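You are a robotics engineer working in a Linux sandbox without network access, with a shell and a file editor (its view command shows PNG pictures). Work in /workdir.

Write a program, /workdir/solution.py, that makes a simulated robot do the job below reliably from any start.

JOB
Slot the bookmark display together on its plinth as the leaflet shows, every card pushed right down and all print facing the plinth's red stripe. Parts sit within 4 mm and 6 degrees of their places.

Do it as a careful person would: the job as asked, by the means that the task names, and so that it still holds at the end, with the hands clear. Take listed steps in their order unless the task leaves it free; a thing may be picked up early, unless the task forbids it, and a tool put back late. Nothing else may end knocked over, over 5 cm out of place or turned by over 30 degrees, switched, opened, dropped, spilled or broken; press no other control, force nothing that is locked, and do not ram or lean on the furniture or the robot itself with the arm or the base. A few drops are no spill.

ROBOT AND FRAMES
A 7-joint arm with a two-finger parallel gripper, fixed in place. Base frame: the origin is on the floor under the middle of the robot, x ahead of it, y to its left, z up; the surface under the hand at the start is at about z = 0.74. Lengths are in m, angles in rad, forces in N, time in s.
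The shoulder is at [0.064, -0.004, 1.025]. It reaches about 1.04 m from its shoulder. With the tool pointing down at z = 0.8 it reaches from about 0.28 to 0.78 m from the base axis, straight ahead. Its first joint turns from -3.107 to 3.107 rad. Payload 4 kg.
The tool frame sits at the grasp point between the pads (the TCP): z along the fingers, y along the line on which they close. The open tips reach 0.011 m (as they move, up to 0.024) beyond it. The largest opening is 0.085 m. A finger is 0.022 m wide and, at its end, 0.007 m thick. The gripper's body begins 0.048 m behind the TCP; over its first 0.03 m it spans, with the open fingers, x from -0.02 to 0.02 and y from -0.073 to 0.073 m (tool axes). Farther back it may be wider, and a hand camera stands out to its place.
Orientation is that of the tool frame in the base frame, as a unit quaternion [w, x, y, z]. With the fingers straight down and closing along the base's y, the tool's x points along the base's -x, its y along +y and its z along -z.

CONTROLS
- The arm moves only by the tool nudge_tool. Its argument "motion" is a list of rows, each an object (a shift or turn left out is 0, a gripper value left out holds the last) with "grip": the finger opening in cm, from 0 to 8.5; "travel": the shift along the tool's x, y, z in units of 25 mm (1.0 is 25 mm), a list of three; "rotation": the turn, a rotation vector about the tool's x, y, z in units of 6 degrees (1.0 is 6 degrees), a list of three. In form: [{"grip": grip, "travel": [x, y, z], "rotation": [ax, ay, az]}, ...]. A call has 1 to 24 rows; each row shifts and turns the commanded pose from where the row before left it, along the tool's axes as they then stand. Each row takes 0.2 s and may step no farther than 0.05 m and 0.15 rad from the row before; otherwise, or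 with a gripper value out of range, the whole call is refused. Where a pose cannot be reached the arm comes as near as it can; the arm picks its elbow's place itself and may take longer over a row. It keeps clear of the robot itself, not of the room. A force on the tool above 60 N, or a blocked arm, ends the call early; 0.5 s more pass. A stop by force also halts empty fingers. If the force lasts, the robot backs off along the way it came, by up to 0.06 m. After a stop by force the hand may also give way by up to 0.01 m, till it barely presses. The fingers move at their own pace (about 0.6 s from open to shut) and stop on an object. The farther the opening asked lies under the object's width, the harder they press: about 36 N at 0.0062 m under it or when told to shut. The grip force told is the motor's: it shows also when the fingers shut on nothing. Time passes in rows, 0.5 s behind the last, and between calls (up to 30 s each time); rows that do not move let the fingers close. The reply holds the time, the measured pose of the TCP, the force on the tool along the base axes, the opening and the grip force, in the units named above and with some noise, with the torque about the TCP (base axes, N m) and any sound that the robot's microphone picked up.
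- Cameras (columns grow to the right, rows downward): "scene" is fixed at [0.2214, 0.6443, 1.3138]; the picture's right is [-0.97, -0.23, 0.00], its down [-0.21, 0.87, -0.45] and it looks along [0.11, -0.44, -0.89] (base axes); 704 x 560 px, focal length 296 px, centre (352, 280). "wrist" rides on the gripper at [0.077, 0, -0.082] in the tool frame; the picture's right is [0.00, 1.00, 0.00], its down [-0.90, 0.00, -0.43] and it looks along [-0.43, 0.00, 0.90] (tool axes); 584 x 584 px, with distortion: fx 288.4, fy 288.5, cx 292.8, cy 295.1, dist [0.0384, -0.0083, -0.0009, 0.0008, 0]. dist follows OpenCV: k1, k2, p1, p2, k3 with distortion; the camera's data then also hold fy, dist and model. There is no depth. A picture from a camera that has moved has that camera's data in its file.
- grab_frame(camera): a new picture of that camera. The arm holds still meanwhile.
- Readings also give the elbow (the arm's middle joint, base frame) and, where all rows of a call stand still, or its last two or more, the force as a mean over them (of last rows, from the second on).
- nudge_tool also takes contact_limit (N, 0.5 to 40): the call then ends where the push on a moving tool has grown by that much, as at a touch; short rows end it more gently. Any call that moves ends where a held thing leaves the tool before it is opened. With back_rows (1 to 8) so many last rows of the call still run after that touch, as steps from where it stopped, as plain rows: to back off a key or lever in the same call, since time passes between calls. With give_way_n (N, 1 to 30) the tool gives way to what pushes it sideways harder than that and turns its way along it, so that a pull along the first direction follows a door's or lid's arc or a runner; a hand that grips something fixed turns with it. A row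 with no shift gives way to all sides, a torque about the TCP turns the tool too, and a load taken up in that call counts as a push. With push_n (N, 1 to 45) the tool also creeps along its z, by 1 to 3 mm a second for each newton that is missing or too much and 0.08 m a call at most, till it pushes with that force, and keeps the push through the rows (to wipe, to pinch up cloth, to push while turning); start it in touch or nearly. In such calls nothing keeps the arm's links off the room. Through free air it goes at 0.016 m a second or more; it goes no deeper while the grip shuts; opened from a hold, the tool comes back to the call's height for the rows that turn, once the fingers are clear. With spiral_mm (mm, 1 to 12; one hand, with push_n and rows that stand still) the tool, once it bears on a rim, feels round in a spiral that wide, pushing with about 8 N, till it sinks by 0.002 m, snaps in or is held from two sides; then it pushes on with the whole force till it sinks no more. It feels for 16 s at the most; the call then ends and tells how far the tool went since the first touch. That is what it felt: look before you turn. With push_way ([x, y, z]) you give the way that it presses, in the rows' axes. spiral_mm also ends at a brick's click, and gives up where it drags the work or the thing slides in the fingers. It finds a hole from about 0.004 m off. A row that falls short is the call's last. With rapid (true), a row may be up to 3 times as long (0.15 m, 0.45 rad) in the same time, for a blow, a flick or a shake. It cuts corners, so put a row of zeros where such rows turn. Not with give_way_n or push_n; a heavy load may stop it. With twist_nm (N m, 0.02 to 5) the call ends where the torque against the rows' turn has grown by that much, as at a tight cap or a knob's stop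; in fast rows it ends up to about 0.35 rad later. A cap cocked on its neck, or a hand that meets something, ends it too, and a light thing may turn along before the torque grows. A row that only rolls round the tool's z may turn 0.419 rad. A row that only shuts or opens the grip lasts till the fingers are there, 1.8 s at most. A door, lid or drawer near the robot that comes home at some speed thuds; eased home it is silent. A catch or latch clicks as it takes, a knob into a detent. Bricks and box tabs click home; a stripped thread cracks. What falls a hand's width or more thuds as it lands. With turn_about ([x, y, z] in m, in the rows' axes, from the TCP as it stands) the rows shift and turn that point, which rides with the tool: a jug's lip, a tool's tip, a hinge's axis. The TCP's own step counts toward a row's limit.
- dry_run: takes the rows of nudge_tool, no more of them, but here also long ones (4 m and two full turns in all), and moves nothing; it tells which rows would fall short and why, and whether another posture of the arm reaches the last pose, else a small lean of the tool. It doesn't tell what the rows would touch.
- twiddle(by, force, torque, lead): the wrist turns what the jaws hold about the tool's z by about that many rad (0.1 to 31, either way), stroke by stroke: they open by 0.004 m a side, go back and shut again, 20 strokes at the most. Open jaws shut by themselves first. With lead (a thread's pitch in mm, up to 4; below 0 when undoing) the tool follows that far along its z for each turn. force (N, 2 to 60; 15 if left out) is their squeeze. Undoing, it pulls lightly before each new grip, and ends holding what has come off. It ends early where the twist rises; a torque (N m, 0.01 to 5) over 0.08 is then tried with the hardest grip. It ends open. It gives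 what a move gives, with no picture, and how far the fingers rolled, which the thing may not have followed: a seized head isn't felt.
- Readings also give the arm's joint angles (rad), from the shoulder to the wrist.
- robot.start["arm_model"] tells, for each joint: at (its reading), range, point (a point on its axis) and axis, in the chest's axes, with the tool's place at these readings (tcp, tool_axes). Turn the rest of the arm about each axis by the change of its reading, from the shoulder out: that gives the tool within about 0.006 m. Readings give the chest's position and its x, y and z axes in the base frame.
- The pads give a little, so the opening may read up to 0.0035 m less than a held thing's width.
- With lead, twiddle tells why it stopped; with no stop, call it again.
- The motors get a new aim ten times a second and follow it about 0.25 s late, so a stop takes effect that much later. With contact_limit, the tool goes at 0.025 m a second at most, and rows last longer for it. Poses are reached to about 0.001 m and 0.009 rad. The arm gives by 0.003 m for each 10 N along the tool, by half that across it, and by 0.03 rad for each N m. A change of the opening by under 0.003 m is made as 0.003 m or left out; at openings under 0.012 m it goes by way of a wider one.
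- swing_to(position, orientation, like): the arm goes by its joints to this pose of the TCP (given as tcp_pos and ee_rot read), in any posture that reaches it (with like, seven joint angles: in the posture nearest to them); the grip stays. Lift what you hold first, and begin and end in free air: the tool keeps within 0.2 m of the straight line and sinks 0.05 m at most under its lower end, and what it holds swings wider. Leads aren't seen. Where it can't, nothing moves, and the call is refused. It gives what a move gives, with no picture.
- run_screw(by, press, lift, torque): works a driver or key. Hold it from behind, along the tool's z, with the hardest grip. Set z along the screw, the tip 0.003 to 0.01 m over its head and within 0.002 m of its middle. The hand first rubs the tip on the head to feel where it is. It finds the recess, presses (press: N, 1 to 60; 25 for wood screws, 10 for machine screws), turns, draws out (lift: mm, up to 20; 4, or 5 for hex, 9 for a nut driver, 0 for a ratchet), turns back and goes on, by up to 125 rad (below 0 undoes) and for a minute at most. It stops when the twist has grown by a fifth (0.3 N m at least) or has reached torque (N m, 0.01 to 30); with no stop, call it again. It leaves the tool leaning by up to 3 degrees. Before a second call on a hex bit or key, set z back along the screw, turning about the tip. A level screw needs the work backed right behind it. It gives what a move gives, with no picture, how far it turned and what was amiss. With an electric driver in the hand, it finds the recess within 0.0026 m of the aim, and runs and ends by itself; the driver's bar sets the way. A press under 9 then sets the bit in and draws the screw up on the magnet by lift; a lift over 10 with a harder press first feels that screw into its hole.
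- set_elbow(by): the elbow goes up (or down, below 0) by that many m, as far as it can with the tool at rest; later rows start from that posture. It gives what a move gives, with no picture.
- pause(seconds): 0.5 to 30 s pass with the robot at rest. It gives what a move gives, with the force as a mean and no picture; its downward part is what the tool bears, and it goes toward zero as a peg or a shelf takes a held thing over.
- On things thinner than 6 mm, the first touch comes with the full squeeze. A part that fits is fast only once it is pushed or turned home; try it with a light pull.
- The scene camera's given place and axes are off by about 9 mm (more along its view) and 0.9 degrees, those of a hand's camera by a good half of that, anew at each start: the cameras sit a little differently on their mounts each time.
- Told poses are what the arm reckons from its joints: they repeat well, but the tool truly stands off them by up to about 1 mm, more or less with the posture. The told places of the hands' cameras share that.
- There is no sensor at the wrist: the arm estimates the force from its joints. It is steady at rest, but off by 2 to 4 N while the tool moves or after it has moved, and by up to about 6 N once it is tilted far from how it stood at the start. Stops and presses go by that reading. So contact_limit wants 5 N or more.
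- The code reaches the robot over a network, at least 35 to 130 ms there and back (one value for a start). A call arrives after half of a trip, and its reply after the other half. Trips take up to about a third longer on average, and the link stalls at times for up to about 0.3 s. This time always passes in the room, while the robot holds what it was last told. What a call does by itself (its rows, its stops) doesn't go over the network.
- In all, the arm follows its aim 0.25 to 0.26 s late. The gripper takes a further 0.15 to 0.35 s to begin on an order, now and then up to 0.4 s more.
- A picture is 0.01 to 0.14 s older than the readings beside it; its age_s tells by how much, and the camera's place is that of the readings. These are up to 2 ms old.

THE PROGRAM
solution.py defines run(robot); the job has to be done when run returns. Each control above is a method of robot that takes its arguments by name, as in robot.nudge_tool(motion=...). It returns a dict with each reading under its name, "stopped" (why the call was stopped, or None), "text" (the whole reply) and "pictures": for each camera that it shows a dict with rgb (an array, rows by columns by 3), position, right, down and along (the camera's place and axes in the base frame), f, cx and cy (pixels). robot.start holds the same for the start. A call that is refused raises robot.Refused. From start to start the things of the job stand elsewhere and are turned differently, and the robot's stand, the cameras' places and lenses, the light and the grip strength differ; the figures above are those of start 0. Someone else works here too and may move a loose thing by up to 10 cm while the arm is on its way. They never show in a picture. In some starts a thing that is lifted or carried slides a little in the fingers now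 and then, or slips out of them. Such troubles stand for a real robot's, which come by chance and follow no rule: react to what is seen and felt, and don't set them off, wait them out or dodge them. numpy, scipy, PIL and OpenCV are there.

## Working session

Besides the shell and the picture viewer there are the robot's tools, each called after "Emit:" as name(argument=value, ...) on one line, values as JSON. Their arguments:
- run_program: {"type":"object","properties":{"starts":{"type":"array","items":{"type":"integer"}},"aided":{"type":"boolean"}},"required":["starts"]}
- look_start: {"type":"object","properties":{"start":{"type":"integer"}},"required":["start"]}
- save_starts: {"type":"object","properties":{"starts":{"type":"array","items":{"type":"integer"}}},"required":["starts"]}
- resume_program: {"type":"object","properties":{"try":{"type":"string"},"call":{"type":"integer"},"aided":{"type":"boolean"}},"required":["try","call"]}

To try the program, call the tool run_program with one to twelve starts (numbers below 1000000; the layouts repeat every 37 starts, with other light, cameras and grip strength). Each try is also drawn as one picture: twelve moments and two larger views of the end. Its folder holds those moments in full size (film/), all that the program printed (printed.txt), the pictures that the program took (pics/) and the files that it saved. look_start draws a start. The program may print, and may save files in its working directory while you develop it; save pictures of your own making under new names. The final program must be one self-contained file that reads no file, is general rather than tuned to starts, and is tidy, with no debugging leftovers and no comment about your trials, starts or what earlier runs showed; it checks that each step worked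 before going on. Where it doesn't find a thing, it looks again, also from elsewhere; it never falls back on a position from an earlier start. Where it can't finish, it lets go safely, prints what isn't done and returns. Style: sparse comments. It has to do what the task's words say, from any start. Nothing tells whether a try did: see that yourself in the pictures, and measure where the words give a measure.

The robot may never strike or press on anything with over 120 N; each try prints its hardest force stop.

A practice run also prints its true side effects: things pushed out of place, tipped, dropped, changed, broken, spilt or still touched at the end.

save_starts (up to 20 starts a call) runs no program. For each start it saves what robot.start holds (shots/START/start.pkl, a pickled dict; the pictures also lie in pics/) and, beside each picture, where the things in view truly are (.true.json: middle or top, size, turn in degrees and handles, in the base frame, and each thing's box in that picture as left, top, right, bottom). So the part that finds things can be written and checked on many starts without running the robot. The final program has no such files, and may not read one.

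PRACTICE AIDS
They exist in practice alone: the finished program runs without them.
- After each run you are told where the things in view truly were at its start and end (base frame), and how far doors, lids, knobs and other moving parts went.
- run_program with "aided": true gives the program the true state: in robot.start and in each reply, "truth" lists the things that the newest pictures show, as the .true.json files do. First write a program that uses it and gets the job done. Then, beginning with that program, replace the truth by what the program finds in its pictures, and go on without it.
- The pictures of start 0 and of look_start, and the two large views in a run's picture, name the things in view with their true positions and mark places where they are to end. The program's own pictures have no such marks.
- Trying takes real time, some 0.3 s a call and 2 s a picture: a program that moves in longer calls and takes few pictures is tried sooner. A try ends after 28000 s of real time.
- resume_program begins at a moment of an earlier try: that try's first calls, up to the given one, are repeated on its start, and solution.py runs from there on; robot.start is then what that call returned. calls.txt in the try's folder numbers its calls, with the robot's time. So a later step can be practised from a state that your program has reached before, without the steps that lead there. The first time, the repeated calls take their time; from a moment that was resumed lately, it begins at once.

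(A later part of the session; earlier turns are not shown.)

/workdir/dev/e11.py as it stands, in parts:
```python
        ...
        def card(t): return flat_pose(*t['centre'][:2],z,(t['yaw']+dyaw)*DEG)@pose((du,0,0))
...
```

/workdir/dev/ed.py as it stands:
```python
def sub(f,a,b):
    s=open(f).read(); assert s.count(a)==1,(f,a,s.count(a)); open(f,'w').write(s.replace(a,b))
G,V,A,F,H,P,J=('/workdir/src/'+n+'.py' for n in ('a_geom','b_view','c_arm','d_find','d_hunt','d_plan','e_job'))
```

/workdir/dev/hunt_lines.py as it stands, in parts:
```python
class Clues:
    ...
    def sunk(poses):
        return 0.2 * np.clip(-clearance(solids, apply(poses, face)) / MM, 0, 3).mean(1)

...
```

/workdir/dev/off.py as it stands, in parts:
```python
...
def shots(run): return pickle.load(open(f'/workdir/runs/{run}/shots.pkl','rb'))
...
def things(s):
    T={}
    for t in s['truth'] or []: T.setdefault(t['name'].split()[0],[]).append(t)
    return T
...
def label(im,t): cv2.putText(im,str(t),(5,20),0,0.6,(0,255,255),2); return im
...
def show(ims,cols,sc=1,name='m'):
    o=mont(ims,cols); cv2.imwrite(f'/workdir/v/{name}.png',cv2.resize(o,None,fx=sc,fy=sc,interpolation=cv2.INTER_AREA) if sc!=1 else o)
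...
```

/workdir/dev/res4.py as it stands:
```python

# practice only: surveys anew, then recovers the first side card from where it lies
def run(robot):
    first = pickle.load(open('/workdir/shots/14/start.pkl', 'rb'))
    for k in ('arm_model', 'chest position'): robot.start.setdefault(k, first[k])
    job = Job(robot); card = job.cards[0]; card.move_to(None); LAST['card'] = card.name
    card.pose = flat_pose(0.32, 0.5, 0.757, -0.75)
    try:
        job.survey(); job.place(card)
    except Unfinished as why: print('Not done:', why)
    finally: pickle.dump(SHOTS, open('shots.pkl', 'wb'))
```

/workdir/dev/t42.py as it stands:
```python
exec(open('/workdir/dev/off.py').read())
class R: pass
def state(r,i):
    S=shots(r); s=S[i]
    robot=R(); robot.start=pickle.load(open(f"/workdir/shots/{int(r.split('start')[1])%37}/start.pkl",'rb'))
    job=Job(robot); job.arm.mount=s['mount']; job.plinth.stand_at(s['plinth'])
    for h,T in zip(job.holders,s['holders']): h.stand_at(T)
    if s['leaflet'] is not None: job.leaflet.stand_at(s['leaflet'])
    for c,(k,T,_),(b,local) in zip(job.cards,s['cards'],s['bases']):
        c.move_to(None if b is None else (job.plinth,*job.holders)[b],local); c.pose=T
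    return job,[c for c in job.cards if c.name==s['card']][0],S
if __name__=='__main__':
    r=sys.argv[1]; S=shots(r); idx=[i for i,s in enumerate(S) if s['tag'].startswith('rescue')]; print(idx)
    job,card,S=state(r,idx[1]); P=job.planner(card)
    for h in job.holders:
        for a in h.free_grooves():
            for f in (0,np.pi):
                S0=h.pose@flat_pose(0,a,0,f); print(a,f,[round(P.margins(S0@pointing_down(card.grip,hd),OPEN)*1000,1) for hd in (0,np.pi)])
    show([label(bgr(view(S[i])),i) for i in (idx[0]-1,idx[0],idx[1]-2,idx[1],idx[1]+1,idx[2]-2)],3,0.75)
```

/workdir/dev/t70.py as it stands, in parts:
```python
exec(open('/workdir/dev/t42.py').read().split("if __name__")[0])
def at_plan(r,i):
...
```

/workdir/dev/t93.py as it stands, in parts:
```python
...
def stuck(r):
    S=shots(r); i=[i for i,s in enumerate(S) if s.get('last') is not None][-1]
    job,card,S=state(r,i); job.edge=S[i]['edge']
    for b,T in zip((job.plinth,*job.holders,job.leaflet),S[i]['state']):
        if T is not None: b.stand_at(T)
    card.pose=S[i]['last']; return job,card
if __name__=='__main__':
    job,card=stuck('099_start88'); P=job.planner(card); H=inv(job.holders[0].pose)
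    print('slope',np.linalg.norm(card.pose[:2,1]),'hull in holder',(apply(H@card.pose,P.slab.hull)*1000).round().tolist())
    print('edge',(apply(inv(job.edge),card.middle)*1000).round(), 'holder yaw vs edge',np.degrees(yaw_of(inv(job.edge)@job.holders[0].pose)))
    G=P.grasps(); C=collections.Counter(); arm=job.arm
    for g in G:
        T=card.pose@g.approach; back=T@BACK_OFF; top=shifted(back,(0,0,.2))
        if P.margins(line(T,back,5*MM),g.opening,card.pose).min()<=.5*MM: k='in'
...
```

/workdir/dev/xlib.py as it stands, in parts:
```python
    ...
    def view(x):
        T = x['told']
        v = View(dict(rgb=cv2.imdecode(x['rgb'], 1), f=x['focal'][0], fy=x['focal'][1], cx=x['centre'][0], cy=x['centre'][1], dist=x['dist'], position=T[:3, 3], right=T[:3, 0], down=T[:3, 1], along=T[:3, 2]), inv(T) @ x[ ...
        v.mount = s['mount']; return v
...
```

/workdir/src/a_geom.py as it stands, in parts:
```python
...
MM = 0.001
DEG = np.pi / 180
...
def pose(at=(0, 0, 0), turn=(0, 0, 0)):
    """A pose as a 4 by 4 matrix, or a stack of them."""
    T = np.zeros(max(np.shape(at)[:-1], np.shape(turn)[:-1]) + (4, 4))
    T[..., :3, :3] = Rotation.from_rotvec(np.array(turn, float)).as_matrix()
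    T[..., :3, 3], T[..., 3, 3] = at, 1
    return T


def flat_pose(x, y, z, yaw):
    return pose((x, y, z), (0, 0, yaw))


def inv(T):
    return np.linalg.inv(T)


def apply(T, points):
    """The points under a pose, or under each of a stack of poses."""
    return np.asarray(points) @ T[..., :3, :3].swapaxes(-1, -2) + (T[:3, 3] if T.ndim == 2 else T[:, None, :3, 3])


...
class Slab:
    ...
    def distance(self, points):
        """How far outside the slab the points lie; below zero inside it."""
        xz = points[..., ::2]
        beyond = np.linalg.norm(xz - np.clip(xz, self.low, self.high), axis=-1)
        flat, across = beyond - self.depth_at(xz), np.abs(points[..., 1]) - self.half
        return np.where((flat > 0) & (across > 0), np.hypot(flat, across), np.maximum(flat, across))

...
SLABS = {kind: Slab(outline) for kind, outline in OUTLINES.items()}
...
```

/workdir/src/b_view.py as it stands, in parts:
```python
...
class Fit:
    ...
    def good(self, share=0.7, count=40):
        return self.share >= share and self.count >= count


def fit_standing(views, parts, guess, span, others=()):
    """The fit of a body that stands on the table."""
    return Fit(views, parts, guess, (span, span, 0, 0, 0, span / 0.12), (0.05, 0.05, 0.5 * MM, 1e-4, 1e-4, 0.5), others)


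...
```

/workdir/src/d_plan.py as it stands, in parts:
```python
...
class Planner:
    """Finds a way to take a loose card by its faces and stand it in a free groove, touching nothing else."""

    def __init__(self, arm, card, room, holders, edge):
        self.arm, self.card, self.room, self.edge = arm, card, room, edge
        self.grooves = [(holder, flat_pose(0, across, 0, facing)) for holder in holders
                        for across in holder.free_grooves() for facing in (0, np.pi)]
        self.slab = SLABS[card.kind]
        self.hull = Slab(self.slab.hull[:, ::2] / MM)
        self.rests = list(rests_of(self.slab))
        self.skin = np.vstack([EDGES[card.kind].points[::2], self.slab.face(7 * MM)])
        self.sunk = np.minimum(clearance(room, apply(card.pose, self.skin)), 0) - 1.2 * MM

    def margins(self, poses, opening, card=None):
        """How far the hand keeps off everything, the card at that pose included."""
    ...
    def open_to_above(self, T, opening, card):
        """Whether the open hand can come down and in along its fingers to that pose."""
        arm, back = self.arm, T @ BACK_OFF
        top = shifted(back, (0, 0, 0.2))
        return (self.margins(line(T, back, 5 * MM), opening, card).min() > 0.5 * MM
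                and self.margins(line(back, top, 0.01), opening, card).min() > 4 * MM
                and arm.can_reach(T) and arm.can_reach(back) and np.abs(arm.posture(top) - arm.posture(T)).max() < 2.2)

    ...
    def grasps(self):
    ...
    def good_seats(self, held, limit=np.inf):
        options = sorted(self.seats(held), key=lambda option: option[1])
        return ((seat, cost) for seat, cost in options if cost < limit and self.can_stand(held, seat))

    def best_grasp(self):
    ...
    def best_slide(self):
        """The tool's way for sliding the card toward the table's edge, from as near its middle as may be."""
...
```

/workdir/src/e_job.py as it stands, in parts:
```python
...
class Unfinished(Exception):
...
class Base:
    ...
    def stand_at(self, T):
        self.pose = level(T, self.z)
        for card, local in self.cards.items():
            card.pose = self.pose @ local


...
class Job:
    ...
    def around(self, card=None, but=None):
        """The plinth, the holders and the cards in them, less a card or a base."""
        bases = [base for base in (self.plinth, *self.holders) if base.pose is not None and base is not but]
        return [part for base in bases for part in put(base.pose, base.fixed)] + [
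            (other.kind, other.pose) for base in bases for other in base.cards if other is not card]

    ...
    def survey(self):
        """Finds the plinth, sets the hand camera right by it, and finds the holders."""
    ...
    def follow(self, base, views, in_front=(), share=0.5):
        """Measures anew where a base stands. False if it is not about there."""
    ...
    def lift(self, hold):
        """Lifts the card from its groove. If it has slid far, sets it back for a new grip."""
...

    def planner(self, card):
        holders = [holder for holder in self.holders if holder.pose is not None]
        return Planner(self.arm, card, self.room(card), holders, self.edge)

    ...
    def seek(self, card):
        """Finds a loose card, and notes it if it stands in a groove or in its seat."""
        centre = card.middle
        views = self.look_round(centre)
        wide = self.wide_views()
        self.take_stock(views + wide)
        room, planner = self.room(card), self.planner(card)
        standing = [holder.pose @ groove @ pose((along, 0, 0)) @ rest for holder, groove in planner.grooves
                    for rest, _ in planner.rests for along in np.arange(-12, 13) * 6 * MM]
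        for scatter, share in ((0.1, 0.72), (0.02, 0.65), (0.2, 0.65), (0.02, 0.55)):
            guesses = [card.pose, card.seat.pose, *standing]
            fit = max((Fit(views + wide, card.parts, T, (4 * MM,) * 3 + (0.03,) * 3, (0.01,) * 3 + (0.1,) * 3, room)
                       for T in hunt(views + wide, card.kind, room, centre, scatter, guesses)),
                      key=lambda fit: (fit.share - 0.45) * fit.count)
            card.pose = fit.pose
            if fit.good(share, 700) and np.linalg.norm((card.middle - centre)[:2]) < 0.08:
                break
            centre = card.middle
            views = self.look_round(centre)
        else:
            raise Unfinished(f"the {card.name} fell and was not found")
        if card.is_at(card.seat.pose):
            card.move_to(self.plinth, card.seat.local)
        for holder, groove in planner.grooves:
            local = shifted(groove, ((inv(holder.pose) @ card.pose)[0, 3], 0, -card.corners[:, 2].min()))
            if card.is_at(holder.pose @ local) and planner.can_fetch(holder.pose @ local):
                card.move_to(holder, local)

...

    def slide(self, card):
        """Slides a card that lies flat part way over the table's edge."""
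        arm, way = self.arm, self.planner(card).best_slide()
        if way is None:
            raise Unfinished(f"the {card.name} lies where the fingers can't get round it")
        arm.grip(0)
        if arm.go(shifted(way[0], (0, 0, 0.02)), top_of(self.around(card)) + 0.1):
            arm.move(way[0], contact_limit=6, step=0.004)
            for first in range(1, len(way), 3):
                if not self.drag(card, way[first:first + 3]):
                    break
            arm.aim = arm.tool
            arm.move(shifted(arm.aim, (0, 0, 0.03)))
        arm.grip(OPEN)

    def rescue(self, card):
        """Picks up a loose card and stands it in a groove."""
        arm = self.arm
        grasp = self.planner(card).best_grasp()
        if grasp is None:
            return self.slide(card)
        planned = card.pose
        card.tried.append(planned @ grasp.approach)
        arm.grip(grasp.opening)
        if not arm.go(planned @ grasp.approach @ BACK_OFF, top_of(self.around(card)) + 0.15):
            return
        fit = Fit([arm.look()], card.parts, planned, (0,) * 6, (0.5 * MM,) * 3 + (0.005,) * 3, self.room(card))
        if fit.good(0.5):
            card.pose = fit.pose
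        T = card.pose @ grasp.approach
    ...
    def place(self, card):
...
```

```bash
cd /workdir && python3 - <<'E'
s=open('dev/t42.py').read().replace("for h,T in zip(job.holders,s['holders']): h.stand_at(T)","for h,T in zip(job.holders,s['holders']): T is None or h.stand_at(T)"); open('dev/t42.py','w').write(s)
s=open('dev/t93.py').read().replace("card.pose=S[i]['last']; return job,card","""card.pose=S[i]['last']
    if job.holders[0].pose is None:
        vs=[view(s) for s in S[12:19]]; h=job.holders[0]
        for yaw in (45,-135):
            h.stand_at(flat_pose(.286,.539,0,yaw*DEG))
            f=fit_standing(vs,h.parts,h.pose,0.008,[(card.kind,card.pose)]+job.around(but=h)); print(yaw,f.share)
            if f.good(.5): h.stand_at(f.pose); break
    return job,card"""); open('dev/t93.py','w').write(s)
E
time python3 dev/t93.py
```

```text
45 0.5834914611005693
slope 0.605972897727195 hull in holder [[50.0, -1.0, 73.0], [61.0, -13.0, 64.0], [63.0, -89.0, 6.0], [52.0, -103.0, -4.0], [-64.0, -104.0, -6.0], [-53.0, -88.0, 6.0], [-43.0, -72.0, 19.0], [-7.0, -18.0, 60.0], [4.0, -1.0, 73.0]]
edge [-134.  181.   40.] holder yaw vs edge 90.91315988843861
above [-1.0, -0.5, 0.0] 1
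above [-1.0, 0.0, -0.5] 2
above [-0.5, 0.0, -0.5] 2
flip [0.5, 0.0, -1.0] 17
flip [0.5, 0.5, -0.5] 14
in [-1.0, -0.5, -0.5] 1
in [-1.0, 0.0, -0.5] 4
in [-0.5, -0.5, -1.0] 2
in [-0.5, 0.0, -1.0] 2
in [-0.5, 0.5, -0.5] 6
in [0.5, 0.0, -1.0] 2
in [0.5, 0.5, -0.5] 14
in [1.0, 0.0, -0.5] 2
in [1.0, 0.5, -0.5] 4
lift [0.0, 0.0, -1.0] 2
lift [0.5, 0.0, -1.0] 11
lift [0.5, 0.0, -0.5] 8
lift [0.5, 0.5, -0.5] 14
lift [1.0, 0.0, -0.5] 2
reach [-1.0, -0.5, -0.5] 8
reach [-1.0, -0.5, 0.0] 5
reach [-0.5, -0.5, -1.0] 6
reach [-0.5, -0.5, -0.5] 13
reach [-0.5, 0.0, -1.0] 54
reach [-0.5, 0.0, -0.5] 32
reach [-0.5, 0.5, -1.0] 4
reach [-0.5, 0.5, -0.5] 58
reach [1.0, 0.0, -0.5] 6
reach [1.0, 0.0, 0.0] 3
reach [1.0, 0.5, -0.5] 29
reach back [-0.5, 0.0, -1.0] 2
reach back [0.0, 0.0, -1.0] 4
reach back [0.5, 0.0, -0.5] 2
reach back [0.5, 0.5, -0.5] 32
reach back [1.0, 0.0, -0.5] 24
real	0m14.370s
user	0m14.486s
sys	0m0.176s
```

```bash
cd /workdir && cat > dev/t94.py <<'E'
exec(open("/workdir/dev/t93.py").read().rsplit("if __name__",1)[0])
job,card=stuck('099_start88'); P=job.planner(card); H=inv(job.holders[0].pose); base=P.sunk.copy()
for extra in (0,2,4,8,12):
    P.sunk=base-extra*MM; t0=time.time(); g=P.best_grasp()
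    print(extra,g and (round(g.cost,1),g.opening,np.degrees(np.arcsin(g.approach[1,2])).round(),((H@card.pose@g.approach)[:3,2:]).round(3).T.tolist(),(H[:3,:3]@(g.lift[1]-g.lift[0][-1])[:3,3]).round(2)),f'{time.time()-t0:.0f}s')
P.sunk=base; n=0
orig=P.passes
def passes(tools,cards):
    c=np.array([SLABS[k].distance(apply(inv(T),apply(cards,P.skin))) for k,T in P.room if k in SLABS]); ks=[k for k,T in P.room if k in SLABS]
    out.append(f"m{P.margins(tools,4*MM).min()*1000:.0f} "+','.join(f'{k}{n}' for k,n in zip(ks,(c<P.sunk).sum((1,2))) if n)); return orig(tools,cards)
P.passes=passes
for g in sorted(P.grasps(),key=lambda g:g.cost):
    if P.open_to_above(card.pose@g.approach,g.opening,card.pose):
        out=[]; P.lift(g); n+=1
        if n<14: print(round(g.cost,1),g.opening,np.degrees(np.arcsin(g.approach[1,2])).round(),(apply(H@card.pose@g.approach,(0,0,.02))*1000).round(),out,len(list(P.good_seats(g.held))))
E
time python3 dev/t94.py
```

```text
45 0.5834914611005693
0 None 12s
2 (np.float64(8.8), np.float64(0.018), np.float64(-33.0), [[0.745, 0.016, -0.667], [-0.027, -0.041, 0.054]], array([0. , 0. , 0.1])) 6s
4 (np.float64(7.1), np.float64(0.03), np.float64(-42.0), [[0.662, 0.127, -0.739], [-0.018, -0.045, 0.051]], array([0. , 0. , 0.1])) 3s
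8 (np.float64(7.1), np.float64(0.03), np.float64(-42.0), [[0.662, 0.127, -0.739], [-0.018, -0.045, 0.051]], array([0. , 0. , 0.1])) 3s
12 (np.float64(7.1), np.float64(0.03), np.float64(-42.0), [[0.662, 0.127, -0.739], [-0.018, -0.045, 0.051]], array([0. , 0. , 0.1])) 2s
7.1 0.03 -42.0 [ -4. -42.  36.] ['m6 block73'] 1
7.1 0.03 -42.0 [ -4. -42.  36.] ['m6 block73'] 1
7.7 0.042 -52.0 [  6. -32.  43.] ['m18 block95'] 1
8.2 0.022 -42.0 [-11. -41.  41.] ['m9 block73'] 1
8.2 0.022 -42.0 [-11. -41.  41.] ['m9 block73'] 1
8.2 0.042 -52.0 [  2. -39.  38.] ['m7 block95'] 1
8.4 0.047 -52.0 [  9. -28.  47.] ['m14 block66'] 1
8.8 0.018 -33.0 [-12. -41.  41.] ['m4 block44'] 1
8.8 0.018 -33.0 [-12. -41.  41.] ['m4 block44'] 1
8.9 0.047 -52.0 [  4. -35.  42.] ['m14 block66'] 1
8.9 0.032 -52.0 [ -2. -33.  47.] ['m18 block95'] 1
9.2 0.015 -24.0 [-17. -48.  36.] ['m5 block19'] 1
9.2 0.015 -24.0 [-17. -48.  36.] ['m5 block19'] 1
real	0m39.324s
user	0m39.376s
sys	0m0.135s
```

```bash
cd /workdir && python3 - <<'E'
exec(open('dev/ed.py').read())
sub(P,'''    """Finds a way to take a loose card by its faces and stand it in a free groove, touching nothing else."""

    def __init__(self, arm, card, room, holders, edge):''','''    """Finds a way to take a loose card by its faces and stand it in a free groove, touching nothing else.

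    `brush` is how deep the card itself may brush things on its way out."""

    def __init__(self, arm, card, room, holders, edge, brush):''')
sub(P,"self.skin)), 0) - 1.2 * MM","self.skin)), 0) - brush")
sub(J,'''    def planner(self, card):''','''    def planner(self, card, brush=1.2 * MM):''')
sub(J,"holders, self.edge)","holders, self.edge, brush)")
sub(J,'''    def slide(self, card):
        """Slides a card that lies flat part way over the table's edge."""
        arm, way = self.arm, self.planner(card).best_slide()
        if way is None:
            raise Unfinished(f"the {card.name} lies where the fingers can't get round it")
''','''    def slide(self, card, way):
        """Slides a card that lies flat part way over the table's edge."""
        arm = self.arm
''')
sub(J,'''        if grasp is None:
            return self.slide(card)
''','''        if grasp is None and (way := self.planner(card).best_slide()):
            return self.slide(card, way)
        grasp = grasp or self.planner(card, 6 * MM).best_grasp()
        if grasp is None:
            raise Unfinished(f"the {card.name} lies where the fingers can't get round it")
''')
sub(J,'''            raise Unfinished(f"the {card.name} fell and was not found")
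''','''            raise Unfinished(f"the {card.name} fell and was not found")
        for base in (self.plinth, *self.holders):
            if base.pose is not None and np.linalg.norm(base.pose[:3, 3] - card.middle) < 0.15:
                self.follow(base, views + wide, [(card.kind, card.pose)])
''')
s=open('dev/res4.py').read().replace("job.survey(); job.place(card)","job.survey(); job.holders[0].stand_at(flat_pose(.289, .537, 0, 47 * DEG)); job.place(card)"); open('dev/res4.py','w').write(s)
E
./mk dev/res4.py
```

```text
(no output)
```

Emit:
resume_program(try="098_start88", call=128, aided=true)

```text
start 88: the program ran to its end; ended at 612 s after 83 calls; force stops 0; side effects: none; picture: runs/100_start88/film.png
truly, at the start (base frame, m): display plinth middle [0.42, 0.407, 0.746], turned -123.0 degrees; yellow tier card middle [0.647, 0.118, 0.781], turned -16.0 degrees; orange tier card middle [0.66, 0.164, 0.793], turned -16.0 degrees; red tier card middle [0.673, 0.21, 0.804], turned -16.0 degrees; header card middle [0.686, 0.257, 0.818], turned -16.0 degrees; side card middle [0.329, 0.499, 0.809], turned -43.0 degrees; side card middle [0.248, 0.574, 0.809], turned -43.0 degrees; divider card middle [0.282, 0.529, 0.813], turned -43.0 degrees; grooved card holder middle [0.289, 0.537, 0.753], turned 47.0 degrees
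truly, at the end (base frame, m): display plinth middle [0.421, 0.406, 0.746], turned -124.0 degrees; yellow tier card middle [0.647, 0.118, 0.781], turned -16.0 degrees; orange tier card middle [0.66, 0.164, 0.793], turned -16.0 degrees; red tier card middle [0.673, 0.21, 0.804], turned -16.0 degrees; header card middle [0.686, 0.257, 0.818], turned -16.0 degrees; side card middle [0.386, 0.355, 0.804], turned -125.0 degrees; side card middle [0.239, 0.583, 0.809], turned -43.0 degrees; divider card middle [0.274, 0.539, 0.813], turned -43.0 degrees; grooved card holder middle [0.281, 0.546, 0.753], turned 47.0 degrees; grooved card holder middle [0.666, 0.187, 0.753], turned -16.0 degrees
  plan none 13s
  plan cost 7.1 open 0.03 pitch -42 at [-16.7   9.2  68.2] 4s
  stand side card 1 calls 47-59 28s base 1
```

```bash
cd /workdir && printf '\nSALT = 71\nCHOICE = [0, 0, 1]\n' > /tmp/par.py && ./mk /tmp/par.py dev/inject.py
```

```text
(no output)
```

Emit:
run_program(starts=[1,4,5,7,10,13,15,17,22,26,28,35], aided=true)

```text
start 1: the program ran to its end; ended at 254 s after 100 calls; force stops 0; side effects: none; picture: runs/101_start1/film.png
truly, at the start (base frame, m): display plinth middle [0.34, 0.463, 0.746], turned -25.0 degrees; yellow tier card middle [0.431, 0.254, 0.781], turned -50.0 degrees; orange tier card middle [0.467, 0.285, 0.793], turned -50.0 degrees; red tier card middle [0.504, 0.316, 0.804], turned -50.0 degrees; header card middle [0.54, 0.347, 0.818], turned -50.0 degrees; side card middle [0.173, 0.546, 0.809], turned -48.0 degrees; side card middle [0.099, 0.627, 0.809], turned -48.0 degrees; divider card middle [0.128, 0.58, 0.813], turned -48.0 degrees; grooved card holder middle [0.486, 0.301, 0.753], turned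 -50.0 degrees; bookmark display leaflet middle [0.532, 0.61, 0.873], turned -54.0 degrees; grooved card holder middle [0.136, 0.587, 0.753], turned 42.0 degrees
truly, at the end (base frame, m): display plinth middle [0.339, 0.463, 0.746], turned -25.0 degrees; yellow tier card middle [0.431, 0.254, 0.781], turned -50.0 degrees; orange tier card middle [0.467, 0.285, 0.793], turned -50.0 degrees; red tier card middle [0.504, 0.316, 0.804], turned -50.0 degrees; header card middle [0.54, 0.347, 0.818], turned -50.0 degrees; side card middle [0.395, 0.437, 0.804], turned -25.0 degrees; side card middle [0.1, 0.632, 0.809], turned -48.0 degrees; divider card middle [0.13, 0.584, 0.813], turned -48.0 degrees; bookmark display leaflet middle [0.532, 0.61, 0.873], turned -54.0 degrees; grooved card holder middle [0.137, 0.591, 0.753], turned 42.0 degrees; grooved card holder middle [0.486, 0.301, 0.753], turned -50.0 degrees
DROP side card 1 ['carry', 'fetch', 'place'] t 95.8 [0.2022, 0.5449, 0.9982] call 37
  plan cost 6.1 open 0.028 pitch -52 at [-27.1  13.7  66.4] 19s
  stand side card 1 calls 63-75 22s base 1 
Not done: (test ends here) recovered. Still to slot in: side card 1, side card 2, yellow tier, orange tier, red tier, divider, header.
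t 253.6 calls 100

start 4: the program ran to its end; ended at 548 s after 192 calls; force stops 0; side effects: none; picture: runs/101_start4/film.png
truly, at the start (base frame, m): display plinth middle [0.406, 0.48, 0.746], turned -149.0 degrees; yellow tier card middle [0.524, 0.257, 0.781], turned -20.0 degrees; orange tier card middle [0.54, 0.302, 0.793], turned -20.0 degrees; red tier card middle [0.557, 0.347, 0.804], turned -20.0 degrees; header card middle [0.574, 0.392, 0.818], turned -20.0 degrees; side card middle [0.231, 0.559, 0.809], turned -57.0 degrees; side card middle [0.171, 0.651, 0.809], turned -57.0 degrees; divider card middle [0.193, 0.6, 0.813], turned -57.0 degrees; grooved card holder middle [0.201, 0.605, 0.753], turned 33.0 degrees
truly, at the end (base frame, m): display plinth middle [0.405, 0.48, 0.746], turned -149.0 degrees; yellow tier card middle [0.524, 0.257, 0.781], turned -20.0 degrees; orange tier card middle [0.54, 0.302, 0.793], turned -20.0 degrees; red tier card middle [0.557, 0.347, 0.804], turned -20.0 degrees; header card middle [0.574, 0.392, 0.818], turned -20.0 degrees; side card middle [0.352, 0.448, 0.804], turned -149.0 degrees; side card middle [0.175, 0.649, 0.809], turned -59.0 degrees; divider card middle [0.196, 0.598, 0.813], turned -59.0 degrees; grooved card holder middle [0.205, 0.603, 0.753], turned 31.0 degrees; grooved card holder middle [0.549, 0.324, 0.753], turned -20.0 degrees
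DROP side card 1 ['carry', 'fetch', 'place'] t 91.1 [0.2381, 0.5635, 0.9982] call 36
  plan cost 5.9 open 0.025 pitch -42 at [-27.8  12.8  69.6] 22s
DROP side card 1 ['watch', 'sight', 'insert'] t 209.2 [0.2136, 0.5476, 0.8723] call 66
  stand side card 1 calls 62-66 20s base None 
  plan cost 3.5 open 0.03 pitch 42 at [60.8 -9.2 18. ] 13s
  stand side card 1 calls 99-113 23s base None 
  plan cost 0.9 open 0.013 pitch 0 at [15.3  0.  85. ] 3s
  stand side card 1 calls 138-150 25s base 1 
  no lift side card 1 call 164
Not done: (test ends here) recovered. Still to slot in: side card 1, side card 2, yellow tier, orange tier, red tier, divider, header.
t 548.5 calls 191

start 5: the program ran to its end; ended at 347 s after 126 calls; force stops 0; side effects: none; picture: runs/101_start5/film.png
truly, at the start (base frame, m): display plinth middle [0.461, 0.4, 0.746], turned -154.0 degrees; yellow tier card middle [0.613, 0.186, 0.781], turned -15.0 degrees; orange tier card middle [0.625, 0.232, 0.793], turned -15.0 degrees; red tier card middle [0.637, 0.279, 0.804], turned -15.0 degrees; header card middle [0.65, 0.325, 0.818], turned -15.0 degrees; side card middle [0.319, 0.482, 0.809], turned -68.0 degrees; side card middle [0.278, 0.584, 0.809], turned -68.0 degrees; divider card middle [0.289, 0.529, 0.813], turned -68.0 degrees; grooved card holder middle [0.631, 0.256, 0.753], turned -15.0 degrees; grooved card holder middle [0.298, 0.533, 0.753], turned 22.0 degrees; bookmark display leaflet middle [0.678, 0.592, 0.873], turned -55.0 degrees
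truly, at the end (base frame, m): display plinth middle [0.461, 0.4, 0.746], turned -154.0 degrees; yellow tier card middle [0.613, 0.186, 0.781], turned -15.0 degrees; orange tier card middle [0.625, 0.232, 0.793], turned -15.0 degrees; red tier card middle [0.637, 0.279, 0.804], turned -15.0 degrees; header card middle [0.65, 0.325, 0.818], turned -15.0 degrees; side card middle [0.406, 0.373, 0.804], turned -154.0 degrees; side card middle [0.277, 0.585, 0.809], turned -68.0 degrees; divider card middle [0.289, 0.53, 0.813], turned -68.0 degrees; grooved card holder middle [0.298, 0.534, 0.753], turned 22.0 degrees; grooved card holder middle [0.631, 0.256, 0.753], turned -15.0 degrees
DROP side card 1 ['carry', 'fetch', 'place'] t 97.6 [0.4273, 0.3742, 0.9977] call 36
  plan cost 0.1 open 0.013 pitch 0 at [ 1.9  0.  75.8] 17s
DROP side card 1 ['rescue', 'place', 'place_once'] t 185.4 [0.4162, 0.4002, 0.9175] call 62
  plan cost 0.1 open 0.013 pitch 0 at [ 1.9  0.  75.8] 8s
  stand side card 1 calls 89-101 24s base 1 
Not done: (test ends here) recovered. Still to slot in: side card 1, side card 2, yellow tier, orange tier, red tier, divider, header.
t 347.1 calls 126

start 7: the program ran to its end; ended at 249 s after 99 calls; force stops 0; side effects: none; picture: runs/101_start7/film.png
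truly, at the start (base frame, m): display plinth middle [0.373, 0.488, 0.746], turned -13.0 degrees; yellow tier card middle [0.475, 0.285, 0.781], turned -70.0 degrees; orange tier card middle [0.52, 0.301, 0.793], turned -70.0 degrees; red tier card middle [0.566, 0.318, 0.804], turned -70.0 degrees; header card middle [0.611, 0.334, 0.818], turned -70.0 degrees; side card middle [0.222, 0.596, 0.809], turned -77.0 degrees; side card middle [0.198, 0.704, 0.809], turned -77.0 degrees; divider card middle [0.2, 0.648, 0.813], turned -77.0 degrees
truly, at the end (base frame, m): display plinth middle [0.373, 0.488, 0.746], turned -13.0 degrees; yellow tier card middle [0.475, 0.285, 0.781], turned -70.0 degrees; orange tier card middle [0.52, 0.301, 0.793], turned -70.0 degrees; red tier card middle [0.566, 0.318, 0.804], turned -70.0 degrees; header card middle [0.611, 0.334, 0.818], turned -70.0 degrees; side card middle [0.434, 0.474, 0.804], turned -14.0 degrees; side card middle [0.199, 0.703, 0.809], turned -78.0 degrees; divider card middle [0.203, 0.647, 0.813], turned -78.0 degrees; grooved card holder middle [0.212, 0.649, 0.753], turned 12.0 degrees; bookmark display leaflet middle [0.632, 0.57, 0.873], turned -43.0 degrees; grooved card holder middle [0.543, 0.309, 0.753], turned -70.0 degrees
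DROP side card 1 ['carry', 'fetch', 'place'] t 94.2 [0.3754, 0.5189, 0.9978] call 36
  plan cost 0.1 open 0.013 pitch 0 at [ 1.9  0.  75.8] 15s
  stand side card 1 calls 62-74 20s base 1 
Not done: (test ends here) recovered. Still to slot in: side card 1, side card 2, yellow tier, orange tier, red tier, divider, header.
t 249.4 calls 99

start 10: the program ran to its end; ended at 211 s after 77 calls; force stops 0; side effects: none; picture: runs/101_start10/film.png
truly, at the start (base frame, m): display plinth middle [0.441, 0.499, 0.746], turned 16.0 degrees; yellow tier card middle [0.486, 0.252, 0.781], turned -47.0 degrees; orange tier card middle [0.521, 0.284, 0.793], turned -47.0 degrees; red tier card middle [0.557, 0.317, 0.804], turned -47.0 degrees; header card middle [0.592, 0.349, 0.818], turned -47.0 degrees; side card middle [0.264, 0.562, 0.809], turned -59.0 degrees; side card middle [0.208, 0.656, 0.809], turned -59.0 degrees; divider card middle [0.227, 0.604, 0.813], turned -59.0 degrees; grooved card holder middle [0.236, 0.609, 0.753], turned 31.0 degrees
truly, at the end (base frame, m): display plinth middle [0.442, 0.5, 0.746], turned 16.0 degrees; yellow tier card middle [0.486, 0.252, 0.781], turned -47.0 degrees; orange tier card middle [0.521, 0.284, 0.793], turned -47.0 degrees; red tier card middle [0.557, 0.317, 0.804], turned -47.0 degrees; header card middle [0.592, 0.349, 0.818], turned -47.0 degrees; side card middle [0.502, 0.517, 0.804], turned 16.0 degrees; side card middle [0.207, 0.656, 0.809], turned -59.0 degrees; divider card middle [0.227, 0.604, 0.813], turned -59.0 degrees; grooved card holder middle [0.539, 0.301, 0.753], turned -47.0 degrees; grooved card holder middle [0.236, 0.609, 0.753], turned 31.0 degrees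; bookmark display leaflet middle [0.562, 0.751, 0.873], turned -53.0 degrees
DROP side card 1 ['carry', 'fetch', 'place'] t 92.3 [0.2704, 0.566, 0.9977] call 37
Not done: (test ends here) recovered. Still to slot in: side card 1, side card 2, yellow tier, orange tier, red tier, divider, header.
t 210.6 calls 77

start 13: the program ran to its end; ended at 297 s after 125 calls; force stops 0; side effects: none; picture: runs/101_start13/film.png
truly, at the start (base frame, m): display plinth middle [0.373, 0.494, 0.746], turned -47.0 degrees; yellow tier card middle [0.548, 0.326, 0.781], turned -24.0 degrees; orange tier card middle [0.568, 0.37, 0.793], turned -24.0 degrees; red tier card middle [0.588, 0.414, 0.804], turned -24.0 degrees; header card middle [0.607, 0.458, 0.818], turned -24.0 degrees; side card middle [0.225, 0.564, 0.809], turned -69.0 degrees; side card middle [0.185, 0.667, 0.809], turned -69.0 degrees; divider card middle [0.196, 0.612, 0.813], turned -69.0 degrees; grooved card holder middle [0.578, 0.392, 0.753], turned -24.0 degrees; bookmark display leaflet middle [0.663, 0.644, 0.873], turned -48.0 degrees
truly, at the end (base frame, m): display plinth middle [0.373, 0.494, 0.746], turned -47.0 degrees; yellow tier card middle [0.548, 0.326, 0.781], turned -24.0 degrees; orange tier card middle [0.568, 0.37, 0.793], turned -24.0 degrees; red tier card middle [0.588, 0.414, 0.804], turned -24.0 degrees; header card middle [0.607, 0.458, 0.818], turned -24.0 degrees; side card middle [0.414, 0.448, 0.804], turned -47.0 degrees; side card middle [0.332, 0.537, 0.804], turned -47.0 degrees; divider card middle [0.196, 0.612, 0.813], turned -69.0 degrees; grooved card holder middle [0.578, 0.392, 0.753], turned -24.0 degrees; grooved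 card holder middle [0.205, 0.616, 0.753], turned 21.0 degrees; bookmark display leaflet middle [0.663, 0.644, 0.873], turned -48.0 degrees
DROP side card 2 ['carry', 'fetch', 'place'] t 137.7 [0.2356, 0.6407, 0.9982] call 61
  stop ['release', 'place', 'place_once'] None call 63
  plan cost 0.7 open 0.013 pitch 0 at [-24.4   0.   61.5] 5s
  stand side card 2 calls 88-100 22s base 1 
Not done: (test ends here) recovered. Still to slot in: side card 2, yellow tier, orange tier, red tier, divider, header.
t 297.4 calls 125

start 15: the program ran to its end; ended at 505 s after 190 calls; force stops 0; side effects: none; picture: runs/101_start15/film.png
truly, at the start (base frame, m): display plinth middle [0.459, 0.368, 0.746], turned -122.0 degrees; yellow tier card middle [0.515, 0.101, 0.781], turned -27.0 degrees; orange tier card middle [0.537, 0.144, 0.793], turned -27.0 degrees; red tier card middle [0.559, 0.186, 0.804], turned -27.0 degrees; header card middle [0.58, 0.229, 0.818], turned -27.0 degrees; side card middle [0.357, 0.537, 0.809], turned -36.0 degrees; side card middle [0.268, 0.601, 0.809], turned -36.0 degrees; divider card middle [0.307, 0.561, 0.813], turned -36.0 degrees; grooved card holder middle [0.548, 0.165, 0.753], turned -27.0 degrees; bookmark display leaflet middle [0.65, 0.551, 0.873], turned -52.0 degrees; grooved card holder middle [0.313, 0.569, 0.753], turned 54.0 degrees
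truly, at the end (base frame, m): display plinth middle [0.458, 0.367, 0.746], turned -122.0 degrees; yellow tier card middle [0.515, 0.101, 0.781], turned -27.0 degrees; orange tier card middle [0.537, 0.144, 0.793], turned -27.0 degrees; red tier card middle [0.559, 0.186, 0.804], turned -27.0 degrees; header card middle [0.58, 0.229, 0.818], turned -27.0 degrees; side card middle [0.426, 0.314, 0.804], turned -122.0 degrees; side card middle [0.271, 0.603, 0.809], turned -37.0 degrees; divider card middle [0.311, 0.564, 0.813], turned -37.0 degrees; grooved card holder middle [0.548, 0.165, 0.753], turned -27.0 degrees; grooved card holder middle [0.316, 0.572, 0.753], turned 53.0 degrees
DROP side card 1 ['carry', 'fetch', 'place'] t 93.4 [0.4445, 0.3288, 0.9985] call 37
  stop ['look_round', 'seek', 'place'] None call 46
  plan cost 11.4 open 0.029 pitch 52 at [ 35.3 -18.2 102.8] 19s
  stand side card 1 calls 73-85 23s base 1 
  no grab side card 1 call 105
  no locate side card 1 call 121
  plan cost 0.1 open 0.013 pitch 0 at [ 1.9  0.  75.8] 4s
  stand side card 1 calls 146-159 27s base 1 
Not done: (test ends here) recovered. Still to slot in: side card 1, side card 2, yellow tier, orange tier, red tier, divider, header.
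t 505.4 calls 184

start 17: the program ran to its end; ended at 260 s after 101 calls; force stops 0; side effects: none; picture: runs/101_start17/film.png
truly, at the start (base frame, m): display plinth middle [0.429, 0.392, 0.746], turned -137.0 degrees; yellow tier card middle [0.514, 0.226, 0.781], turned -56.0 degrees; orange tier card middle [0.554, 0.253, 0.793], turned -56.0 degrees; red tier card middle [0.594, 0.279, 0.804], turned -56.0 degrees; header card middle [0.633, 0.306, 0.818], turned -56.0 degrees; side card middle [0.299, 0.549, 0.809], turned -39.0 degrees; side card middle [0.213, 0.618, 0.809], turned -39.0 degrees; divider card middle [0.249, 0.576, 0.813], turned -39.0 degrees; grooved card holder middle [0.574, 0.266, 0.753], turned -56.0 degrees; bookmark display leaflet middle [0.587, 0.603, 0.873], turned -53.0 degrees
truly, at the end (base frame, m): display plinth middle [0.429, 0.392, 0.746], turned -137.0 degrees; yellow tier card middle [0.514, 0.226, 0.781], turned -56.0 degrees; orange tier card middle [0.554, 0.253, 0.793], turned -56.0 degrees; red tier card middle [0.594, 0.279, 0.804], turned -56.0 degrees; header card middle [0.633, 0.306, 0.818], turned -56.0 degrees; side card middle [0.383, 0.35, 0.804], turned -137.0 degrees; side card middle [0.215, 0.622, 0.809], turned -39.0 degrees; divider card middle [0.252, 0.581, 0.813], turned -39.0 degrees; grooved card holder middle [0.574, 0.266, 0.753], turned -56.0 degrees; grooved card holder middle [0.258, 0.588, 0.753], turned 51.0 degrees
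DROP side card 1 ['carry', 'fetch', 'place'] t 94.9 [0.3219, 0.5323, 0.9984] call 36
  plan cost 2.7 open 0.013 pitch 0 at [-60.6   0.   52.9] 20s
  stand side card 1 calls 62-76 30s base 1 
Not done: (test ends here) recovered. Still to slot in: side card 1, side card 2, yellow tier, orange tier, red tier, divider, header.
t 259.6 calls 101

start 22: the program ran to its end; ended at 1233 s after 345 calls; force stops 0; side effects: none; picture: runs/101_start22/film.png
truly, at the start (base frame, m): display plinth middle [0.385, 0.293, 0.746], turned -49.0 degrees; yellow tier card middle [0.545, 0.126, 0.781], turned -51.0 degrees; orange tier card middle [0.582, 0.156, 0.793], turned -51.0 degrees; red tier card middle [0.619, 0.187, 0.804], turned -51.0 degrees; header card middle [0.656, 0.217, 0.818], turned -51.0 degrees; side card middle [0.232, 0.381, 0.809], turned -31.0 degrees; side card middle [0.139, 0.438, 0.809], turned -31.0 degrees; divider card middle [0.18, 0.401, 0.813], turned -31.0 degrees; grooved card holder middle [0.185, 0.409, 0.753], turned 59.0 degrees
truly, at the end (base frame, m): display plinth middle [0.385, 0.293, 0.746], turned -49.0 degrees; yellow tier card middle [0.545, 0.126, 0.781], turned -51.0 degrees; orange tier card middle [0.582, 0.156, 0.793], turned -51.0 degrees; red tier card middle [0.619, 0.187, 0.804], turned -51.0 degrees; header card middle [0.656, 0.217, 0.818], turned -51.0 degrees; side card middle [0.426, 0.246, 0.804], turned -49.0 degrees; side card middle [0.067, 0.475, 0.745], turned 149.0 degrees; divider card middle [0.18, 0.401, 0.813], turned -31.0 degrees; grooved card holder middle [0.185, 0.409, 0.753], turned 59.0 degrees
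DROP side card 2 ['carry', 'fetch', 'place'] t 134.4 [0.1423, 0.4451, 0.9977] call 61
  plan none 5s
  slide side card 2 calls 83-91 41s base None 
  plan none 4s
  slide side card 2 calls 106-114 53s base None 
  plan none 4s
  slide side card 2 calls 129-137 54s base None 
  stop ['look_round', 'seek', 'place'] None call 145
  plan none 4s
  slide side card 2 calls 156-164 53s base None 
  stop ['look_round', 'seek', 'place'] None call 172
  plan none 3s
  slide side card 2 calls 183-191 50s base None 
  plan none 4s
  slide side card 2 calls 206-214 53s base None 
  plan none 3s
  slide side card 2 calls 233-241 54s base None 
  stop ['look_round', 'seek', 'place'] None call 249
  plan none 3s
  slide side card 2 calls 260-268 54s base None 
  plan none 3s
  slide side card 2 calls 283-291 53s base None 
  plan none 4s
  slide side card 2 calls 306-314 54s base None 
  plan none 4s
  slide side card 2 calls 329-337 53s base None 
Not done: the side card 2 could not be slotted in. Still to slot in: side card 2, yellow tier, orange tier, red tier, divider, header.
t 1233.3 calls 338

start 26: the program ran to its end; ended at 281 s after 102 calls; force stops 0; side effects: none; picture: runs/101_start26/film.png
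truly, at the start (base frame, m): display plinth middle [0.413, 0.369, 0.746], turned -41.0 degrees; yellow tier card middle [0.587, 0.187, 0.781], turned -41.0 degrees; orange tier card middle [0.618, 0.223, 0.793], turned -41.0 degrees; red tier card middle [0.65, 0.26, 0.804], turned -41.0 degrees; header card middle [0.681, 0.296, 0.818], turned -41.0 degrees; side card middle [0.351, 0.559, 0.809], turned -43.0 degrees; side card middle [0.271, 0.635, 0.809], turned -43.0 degrees; divider card middle [0.304, 0.59, 0.813], turned -43.0 degrees; grooved card holder middle [0.634, 0.241, 0.753], turned -41.0 degrees
truly, at the end (base frame, m): display plinth middle [0.413, 0.369, 0.746], turned -41.0 degrees; yellow tier card middle [0.587, 0.187, 0.781], turned -41.0 degrees; orange tier card middle [0.618, 0.223, 0.793], turned -41.0 degrees; red tier card middle [0.65, 0.26, 0.804], turned -41.0 degrees; header card middle [0.681, 0.296, 0.818], turned -41.0 degrees; side card middle [0.46, 0.329, 0.804], turned -41.0 degrees; side card middle [0.271, 0.636, 0.809], turned -44.0 degrees; divider card middle [0.305, 0.591, 0.813], turned -44.0 degrees; grooved card holder middle [0.311, 0.598, 0.753], turned 46.0 degrees; bookmark display leaflet middle [0.593, 0.613, 0.873], turned -45.0 degrees; grooved card holder middle [0.634, 0.241, 0.753], turned -41.0 degrees
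DROP side card 1 ['carry', 'fetch', 'place'] t 95.9 [0.451, 0.348, 0.9986] call 37
  plan cost 7.3 open 0.017 pitch -42 at [-31.8  13.7  74.9] 20s
  stand side card 1 calls 63-77 40s base 1 
Not done: (test ends here) recovered. Still to slot in: side card 1, side card 2, yellow tier, orange tier, red tier, divider, header.
t 281.2 calls 102

start 28: the program ran to its end; ended at 337 s after 144 calls; force stops 0; side effects: none; picture: runs/101_start28/film.png
truly, at the start (base frame, m): display plinth middle [0.332, 0.386, 0.746], turned -33.0 degrees; yellow tier card middle [0.454, 0.165, 0.781], turned -53.0 degrees; orange tier card middle [0.492, 0.195, 0.793], turned -53.0 degrees; red tier card middle [0.531, 0.224, 0.804], turned -53.0 degrees; header card middle [0.569, 0.253, 0.818], turned -53.0 degrees; side card middle [0.242, 0.555, 0.809], turned -52.0 degrees; side card middle [0.175, 0.642, 0.809], turned -52.0 degrees; divider card middle [0.2, 0.592, 0.813], turned -52.0 degrees; grooved card holder middle [0.208, 0.598, 0.753], turned 38.0 degrees
truly, at the end (base frame, m): display plinth middle [0.332, 0.386, 0.746], turned -32.0 degrees; yellow tier card middle [0.454, 0.165, 0.781], turned -53.0 degrees; orange tier card middle [0.492, 0.195, 0.793], turned -53.0 degrees; red tier card middle [0.531, 0.224, 0.804], turned -53.0 degrees; header card middle [0.569, 0.253, 0.818], turned -53.0 degrees; side card middle [0.385, 0.352, 0.804], turned -32.0 degrees; side card middle [0.28, 0.419, 0.804], turned -32.0 degrees; divider card middle [0.21, 0.583, 0.813], turned -50.0 degrees; grooved card holder middle [0.512, 0.209, 0.753], turned -53.0 degrees; grooved card holder middle [0.217, 0.589, 0.753], turned 40.0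 degrees; bookmark display leaflet middle [0.672, 0.558, 0.873], turned -44.0 degrees
  no lift side card 1 call 39
DROP side card 2 ['carry', 'fetch', 'place'] t 149.5 [0.2151, 0.5866, 0.9977] call 76
  plan cost 6.1 open 0.026 pitch -33 at [ 50.3   8.5 107.8] 5s
  stand side card 2 calls 102-118 41s base 1 
Not done: (test ends here) recovered. Still to slot in: side card 2, yellow tier, orange tier, red tier, divider, header.
t 337.3 calls 143

start 35: the program ran to its end; ended at 357 s after 136 calls; force stops 0; side effects: none; picture: runs/101_start35/film.png
truly, at the start (base frame, m): display plinth middle [0.419, 0.408, 0.746], turned 165.0 degrees; yellow tier card middle [0.548, 0.149, 0.781], turned -36.0 degrees; orange tier card middle [0.577, 0.188, 0.793], turned -36.0 degrees; red tier card middle [0.605, 0.227, 0.804], turned -36.0 degrees; header card middle [0.633, 0.266, 0.818], turned -36.0 degrees; side card middle [0.245, 0.46, 0.809], turned -45.0 degrees; side card middle [0.166, 0.537, 0.809], turned -45.0 degrees; divider card middle [0.199, 0.491, 0.813], turned -45.0 degrees; grooved card holder middle [0.591, 0.207, 0.753], turned -36.0 degrees; bookmark display leaflet middle [0.687, 0.537, 0.873], turned -39.0 degrees; grooved card holder middle [0.206, 0.499, 0.753], turned 45.0 degrees
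truly, at the end (base frame, m): display plinth middle [0.419, 0.408, 0.746], turned 165.0 degrees; yellow tier card middle [0.548, 0.149, 0.781], turned -36.0 degrees; orange tier card middle [0.577, 0.188, 0.793], turned -36.0 degrees; red tier card middle [0.605, 0.227, 0.804], turned -36.0 degrees; header card middle [0.633, 0.266, 0.818], turned -36.0 degrees; side card middle [0.359, 0.424, 0.804], turned 165.0 degrees; side card middle [0.479, 0.392, 0.804], turned 165.0 degrees; divider card middle [0.199, 0.492, 0.813], turned -44.0 degrees; grooved card holder middle [0.206, 0.499, 0.753], turned 46.0 degrees; bookmark display leaflet middle [0.687, 0.537, 0.873], turned -39.0 degrees; grooved card holder middle [0.591, 0.207, 0.753], turned -36.0 degrees
DROP side card 2 ['carry', 'fetch', 'place'] t 141.1 [0.1874, 0.5406, 0.9976] call 61
  plan cost 7.3 open 0.028 pitch 42 at [-66.  -13.8  29.2] 12s
  stand side card 2 calls 93-108 25s base 1 
Not done: (test ends here) recovered. Still to slot in: side card 2, yellow tier, orange tier, red tier, divider, header.
t 357.1 calls 134
```

```bash
cd /workdir && cat src/*.py > solution.py && grep -A16 "^-- slide" runs/101_start22/log.txt | grep -v "swing like" | cut -c1-150 | head -34; grep "^  seek" runs/101_start22/log.txt | cut -c1-120 | head -4; cat > dev/t95.py <<'E'
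exec(open("/workdir/dev/t93.py").read().rsplit("if __name__",1)[0])
S=shots('101_start22'); d=[i for i,s in enumerate(S) if s['tag'].startswith('drag')]; l=[i for i,s in enumerate(S) if s['tag'].startswith('look_round')]
for i in l[::3][:8]: print(i,[(t['centre'],t['yaw'],t.get('tilt')) for t in things(S[i]).get('side',[]) if t['centre'][2]<0.79])
show([label(bgr(view(S[i]))[60:460,92:492].copy(),i) for i in (l[0],l[1],d[0],d[1])],4)
E
python3 dev/t95.py
```

```text
-- slide
[31] drag<slide<rescue t=252.7 call=89
    fit side 1 0.03 214 [-2.3 -3.7  2.1  0.5  1.3  2.4] true[ 16.4  -3.5 -24.3] yaw -150.1 tilt 93/103
  slide side card 2 calls 83-91 41s base None 
  rescue side card 2 calls 83-91 41s base None 
-- seek
[32] look_round<seek<place t=267.9 call=94
[33] look_round<seek<place t=271.9 call=96
[34] look_round<seek<place t=276.3 call=98
[35] crossview<wide_views<seek t=279.8 call=100
[36] overview<wide_views<seek t=286.6 call=102
--
-- slide
[39] drag<slide<rescue t=347.5 call=112
    fit side 1 0.01 219 [-3.2 -1.6  0.3 -0.2  0.4  0.9] true[ 17.1  -5.  -23. ] yaw -150.9 tilt 94/103
  slide side card 2 calls 106-114 53s base None 
  rescue side card 2 calls 106-114 53s base None 
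-- seek
[40] look_round<seek<place t=364.2 call=117
[41] look_round<seek<place t=368.1 call=119
[42] look_round<seek<place t=372.6 call=121
[43] crossview<wide_views<seek t=376.0 call=123
[44] overview<wide_views<seek t=382.8 call=125
--
-- slide
[47] drag<slide<rescue t=443.8 call=135
    fit side 1 0.11 217 [-4.3 -2.5  0.6 -4.1  7.8  1.3] true[ 15.2  -6.1 -21.8] yaw -144.4 tilt 98/103
  slide side card 2 calls 129-137 54s base None 
  rescue side card 2 calls 129-137 54s base None 
-- seek
[48] look_round<seek<place t=459.7 call=140
  refused swing_to ['look_round', 'seek'] it found no way there; nothing moved
{'position': [0.036386181347945065, 0.5699928129175047, 1.04], 'orientation': [np.float64(0.10044390680058021), np.float64(0.6854495916740992), np.flo
  refused swing_to ['look_round', 'seek'] it found no way there; nothing moved
  seek side card 2 calls 63-83 77s base None true[ 0.2 -0.1 -0. ] yaw -179.5 tilt 93/93
  seek side card 2 calls 91-106 41s base None true[-0.3  0.   0.2] yaw -179.4 tilt 94/93
  seek side card 2 calls 114-129 43s base None true[ 0.1 -0.2 -0. ] yaw -179.2 tilt 94/93
  seek side card 2 calls 137-156 47s base None true[ 0.2 -0.2 -0.4] yaw -179.2 tilt 94/93
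21 [([0.068, 0.475, 0.745], 149.0, 93)]
28 [([0.068, 0.475, 0.745], 149.0, 93)]
32 [([0.067, 0.475, 0.745], 149.0, 93)]
40 [([0.067, 0.475, 0.745], 149.0, 93)]
48 [([0.067, 0.475, 0.745], 149.0, 93)]
56 [([0.066, 0.475, 0.745], 149.0, 93)]
64 [([0.066, 0.475, 0.745], 149.0, 93)]
72 [([0.066, 0.475, 0.745], 149.0, 93)]
```

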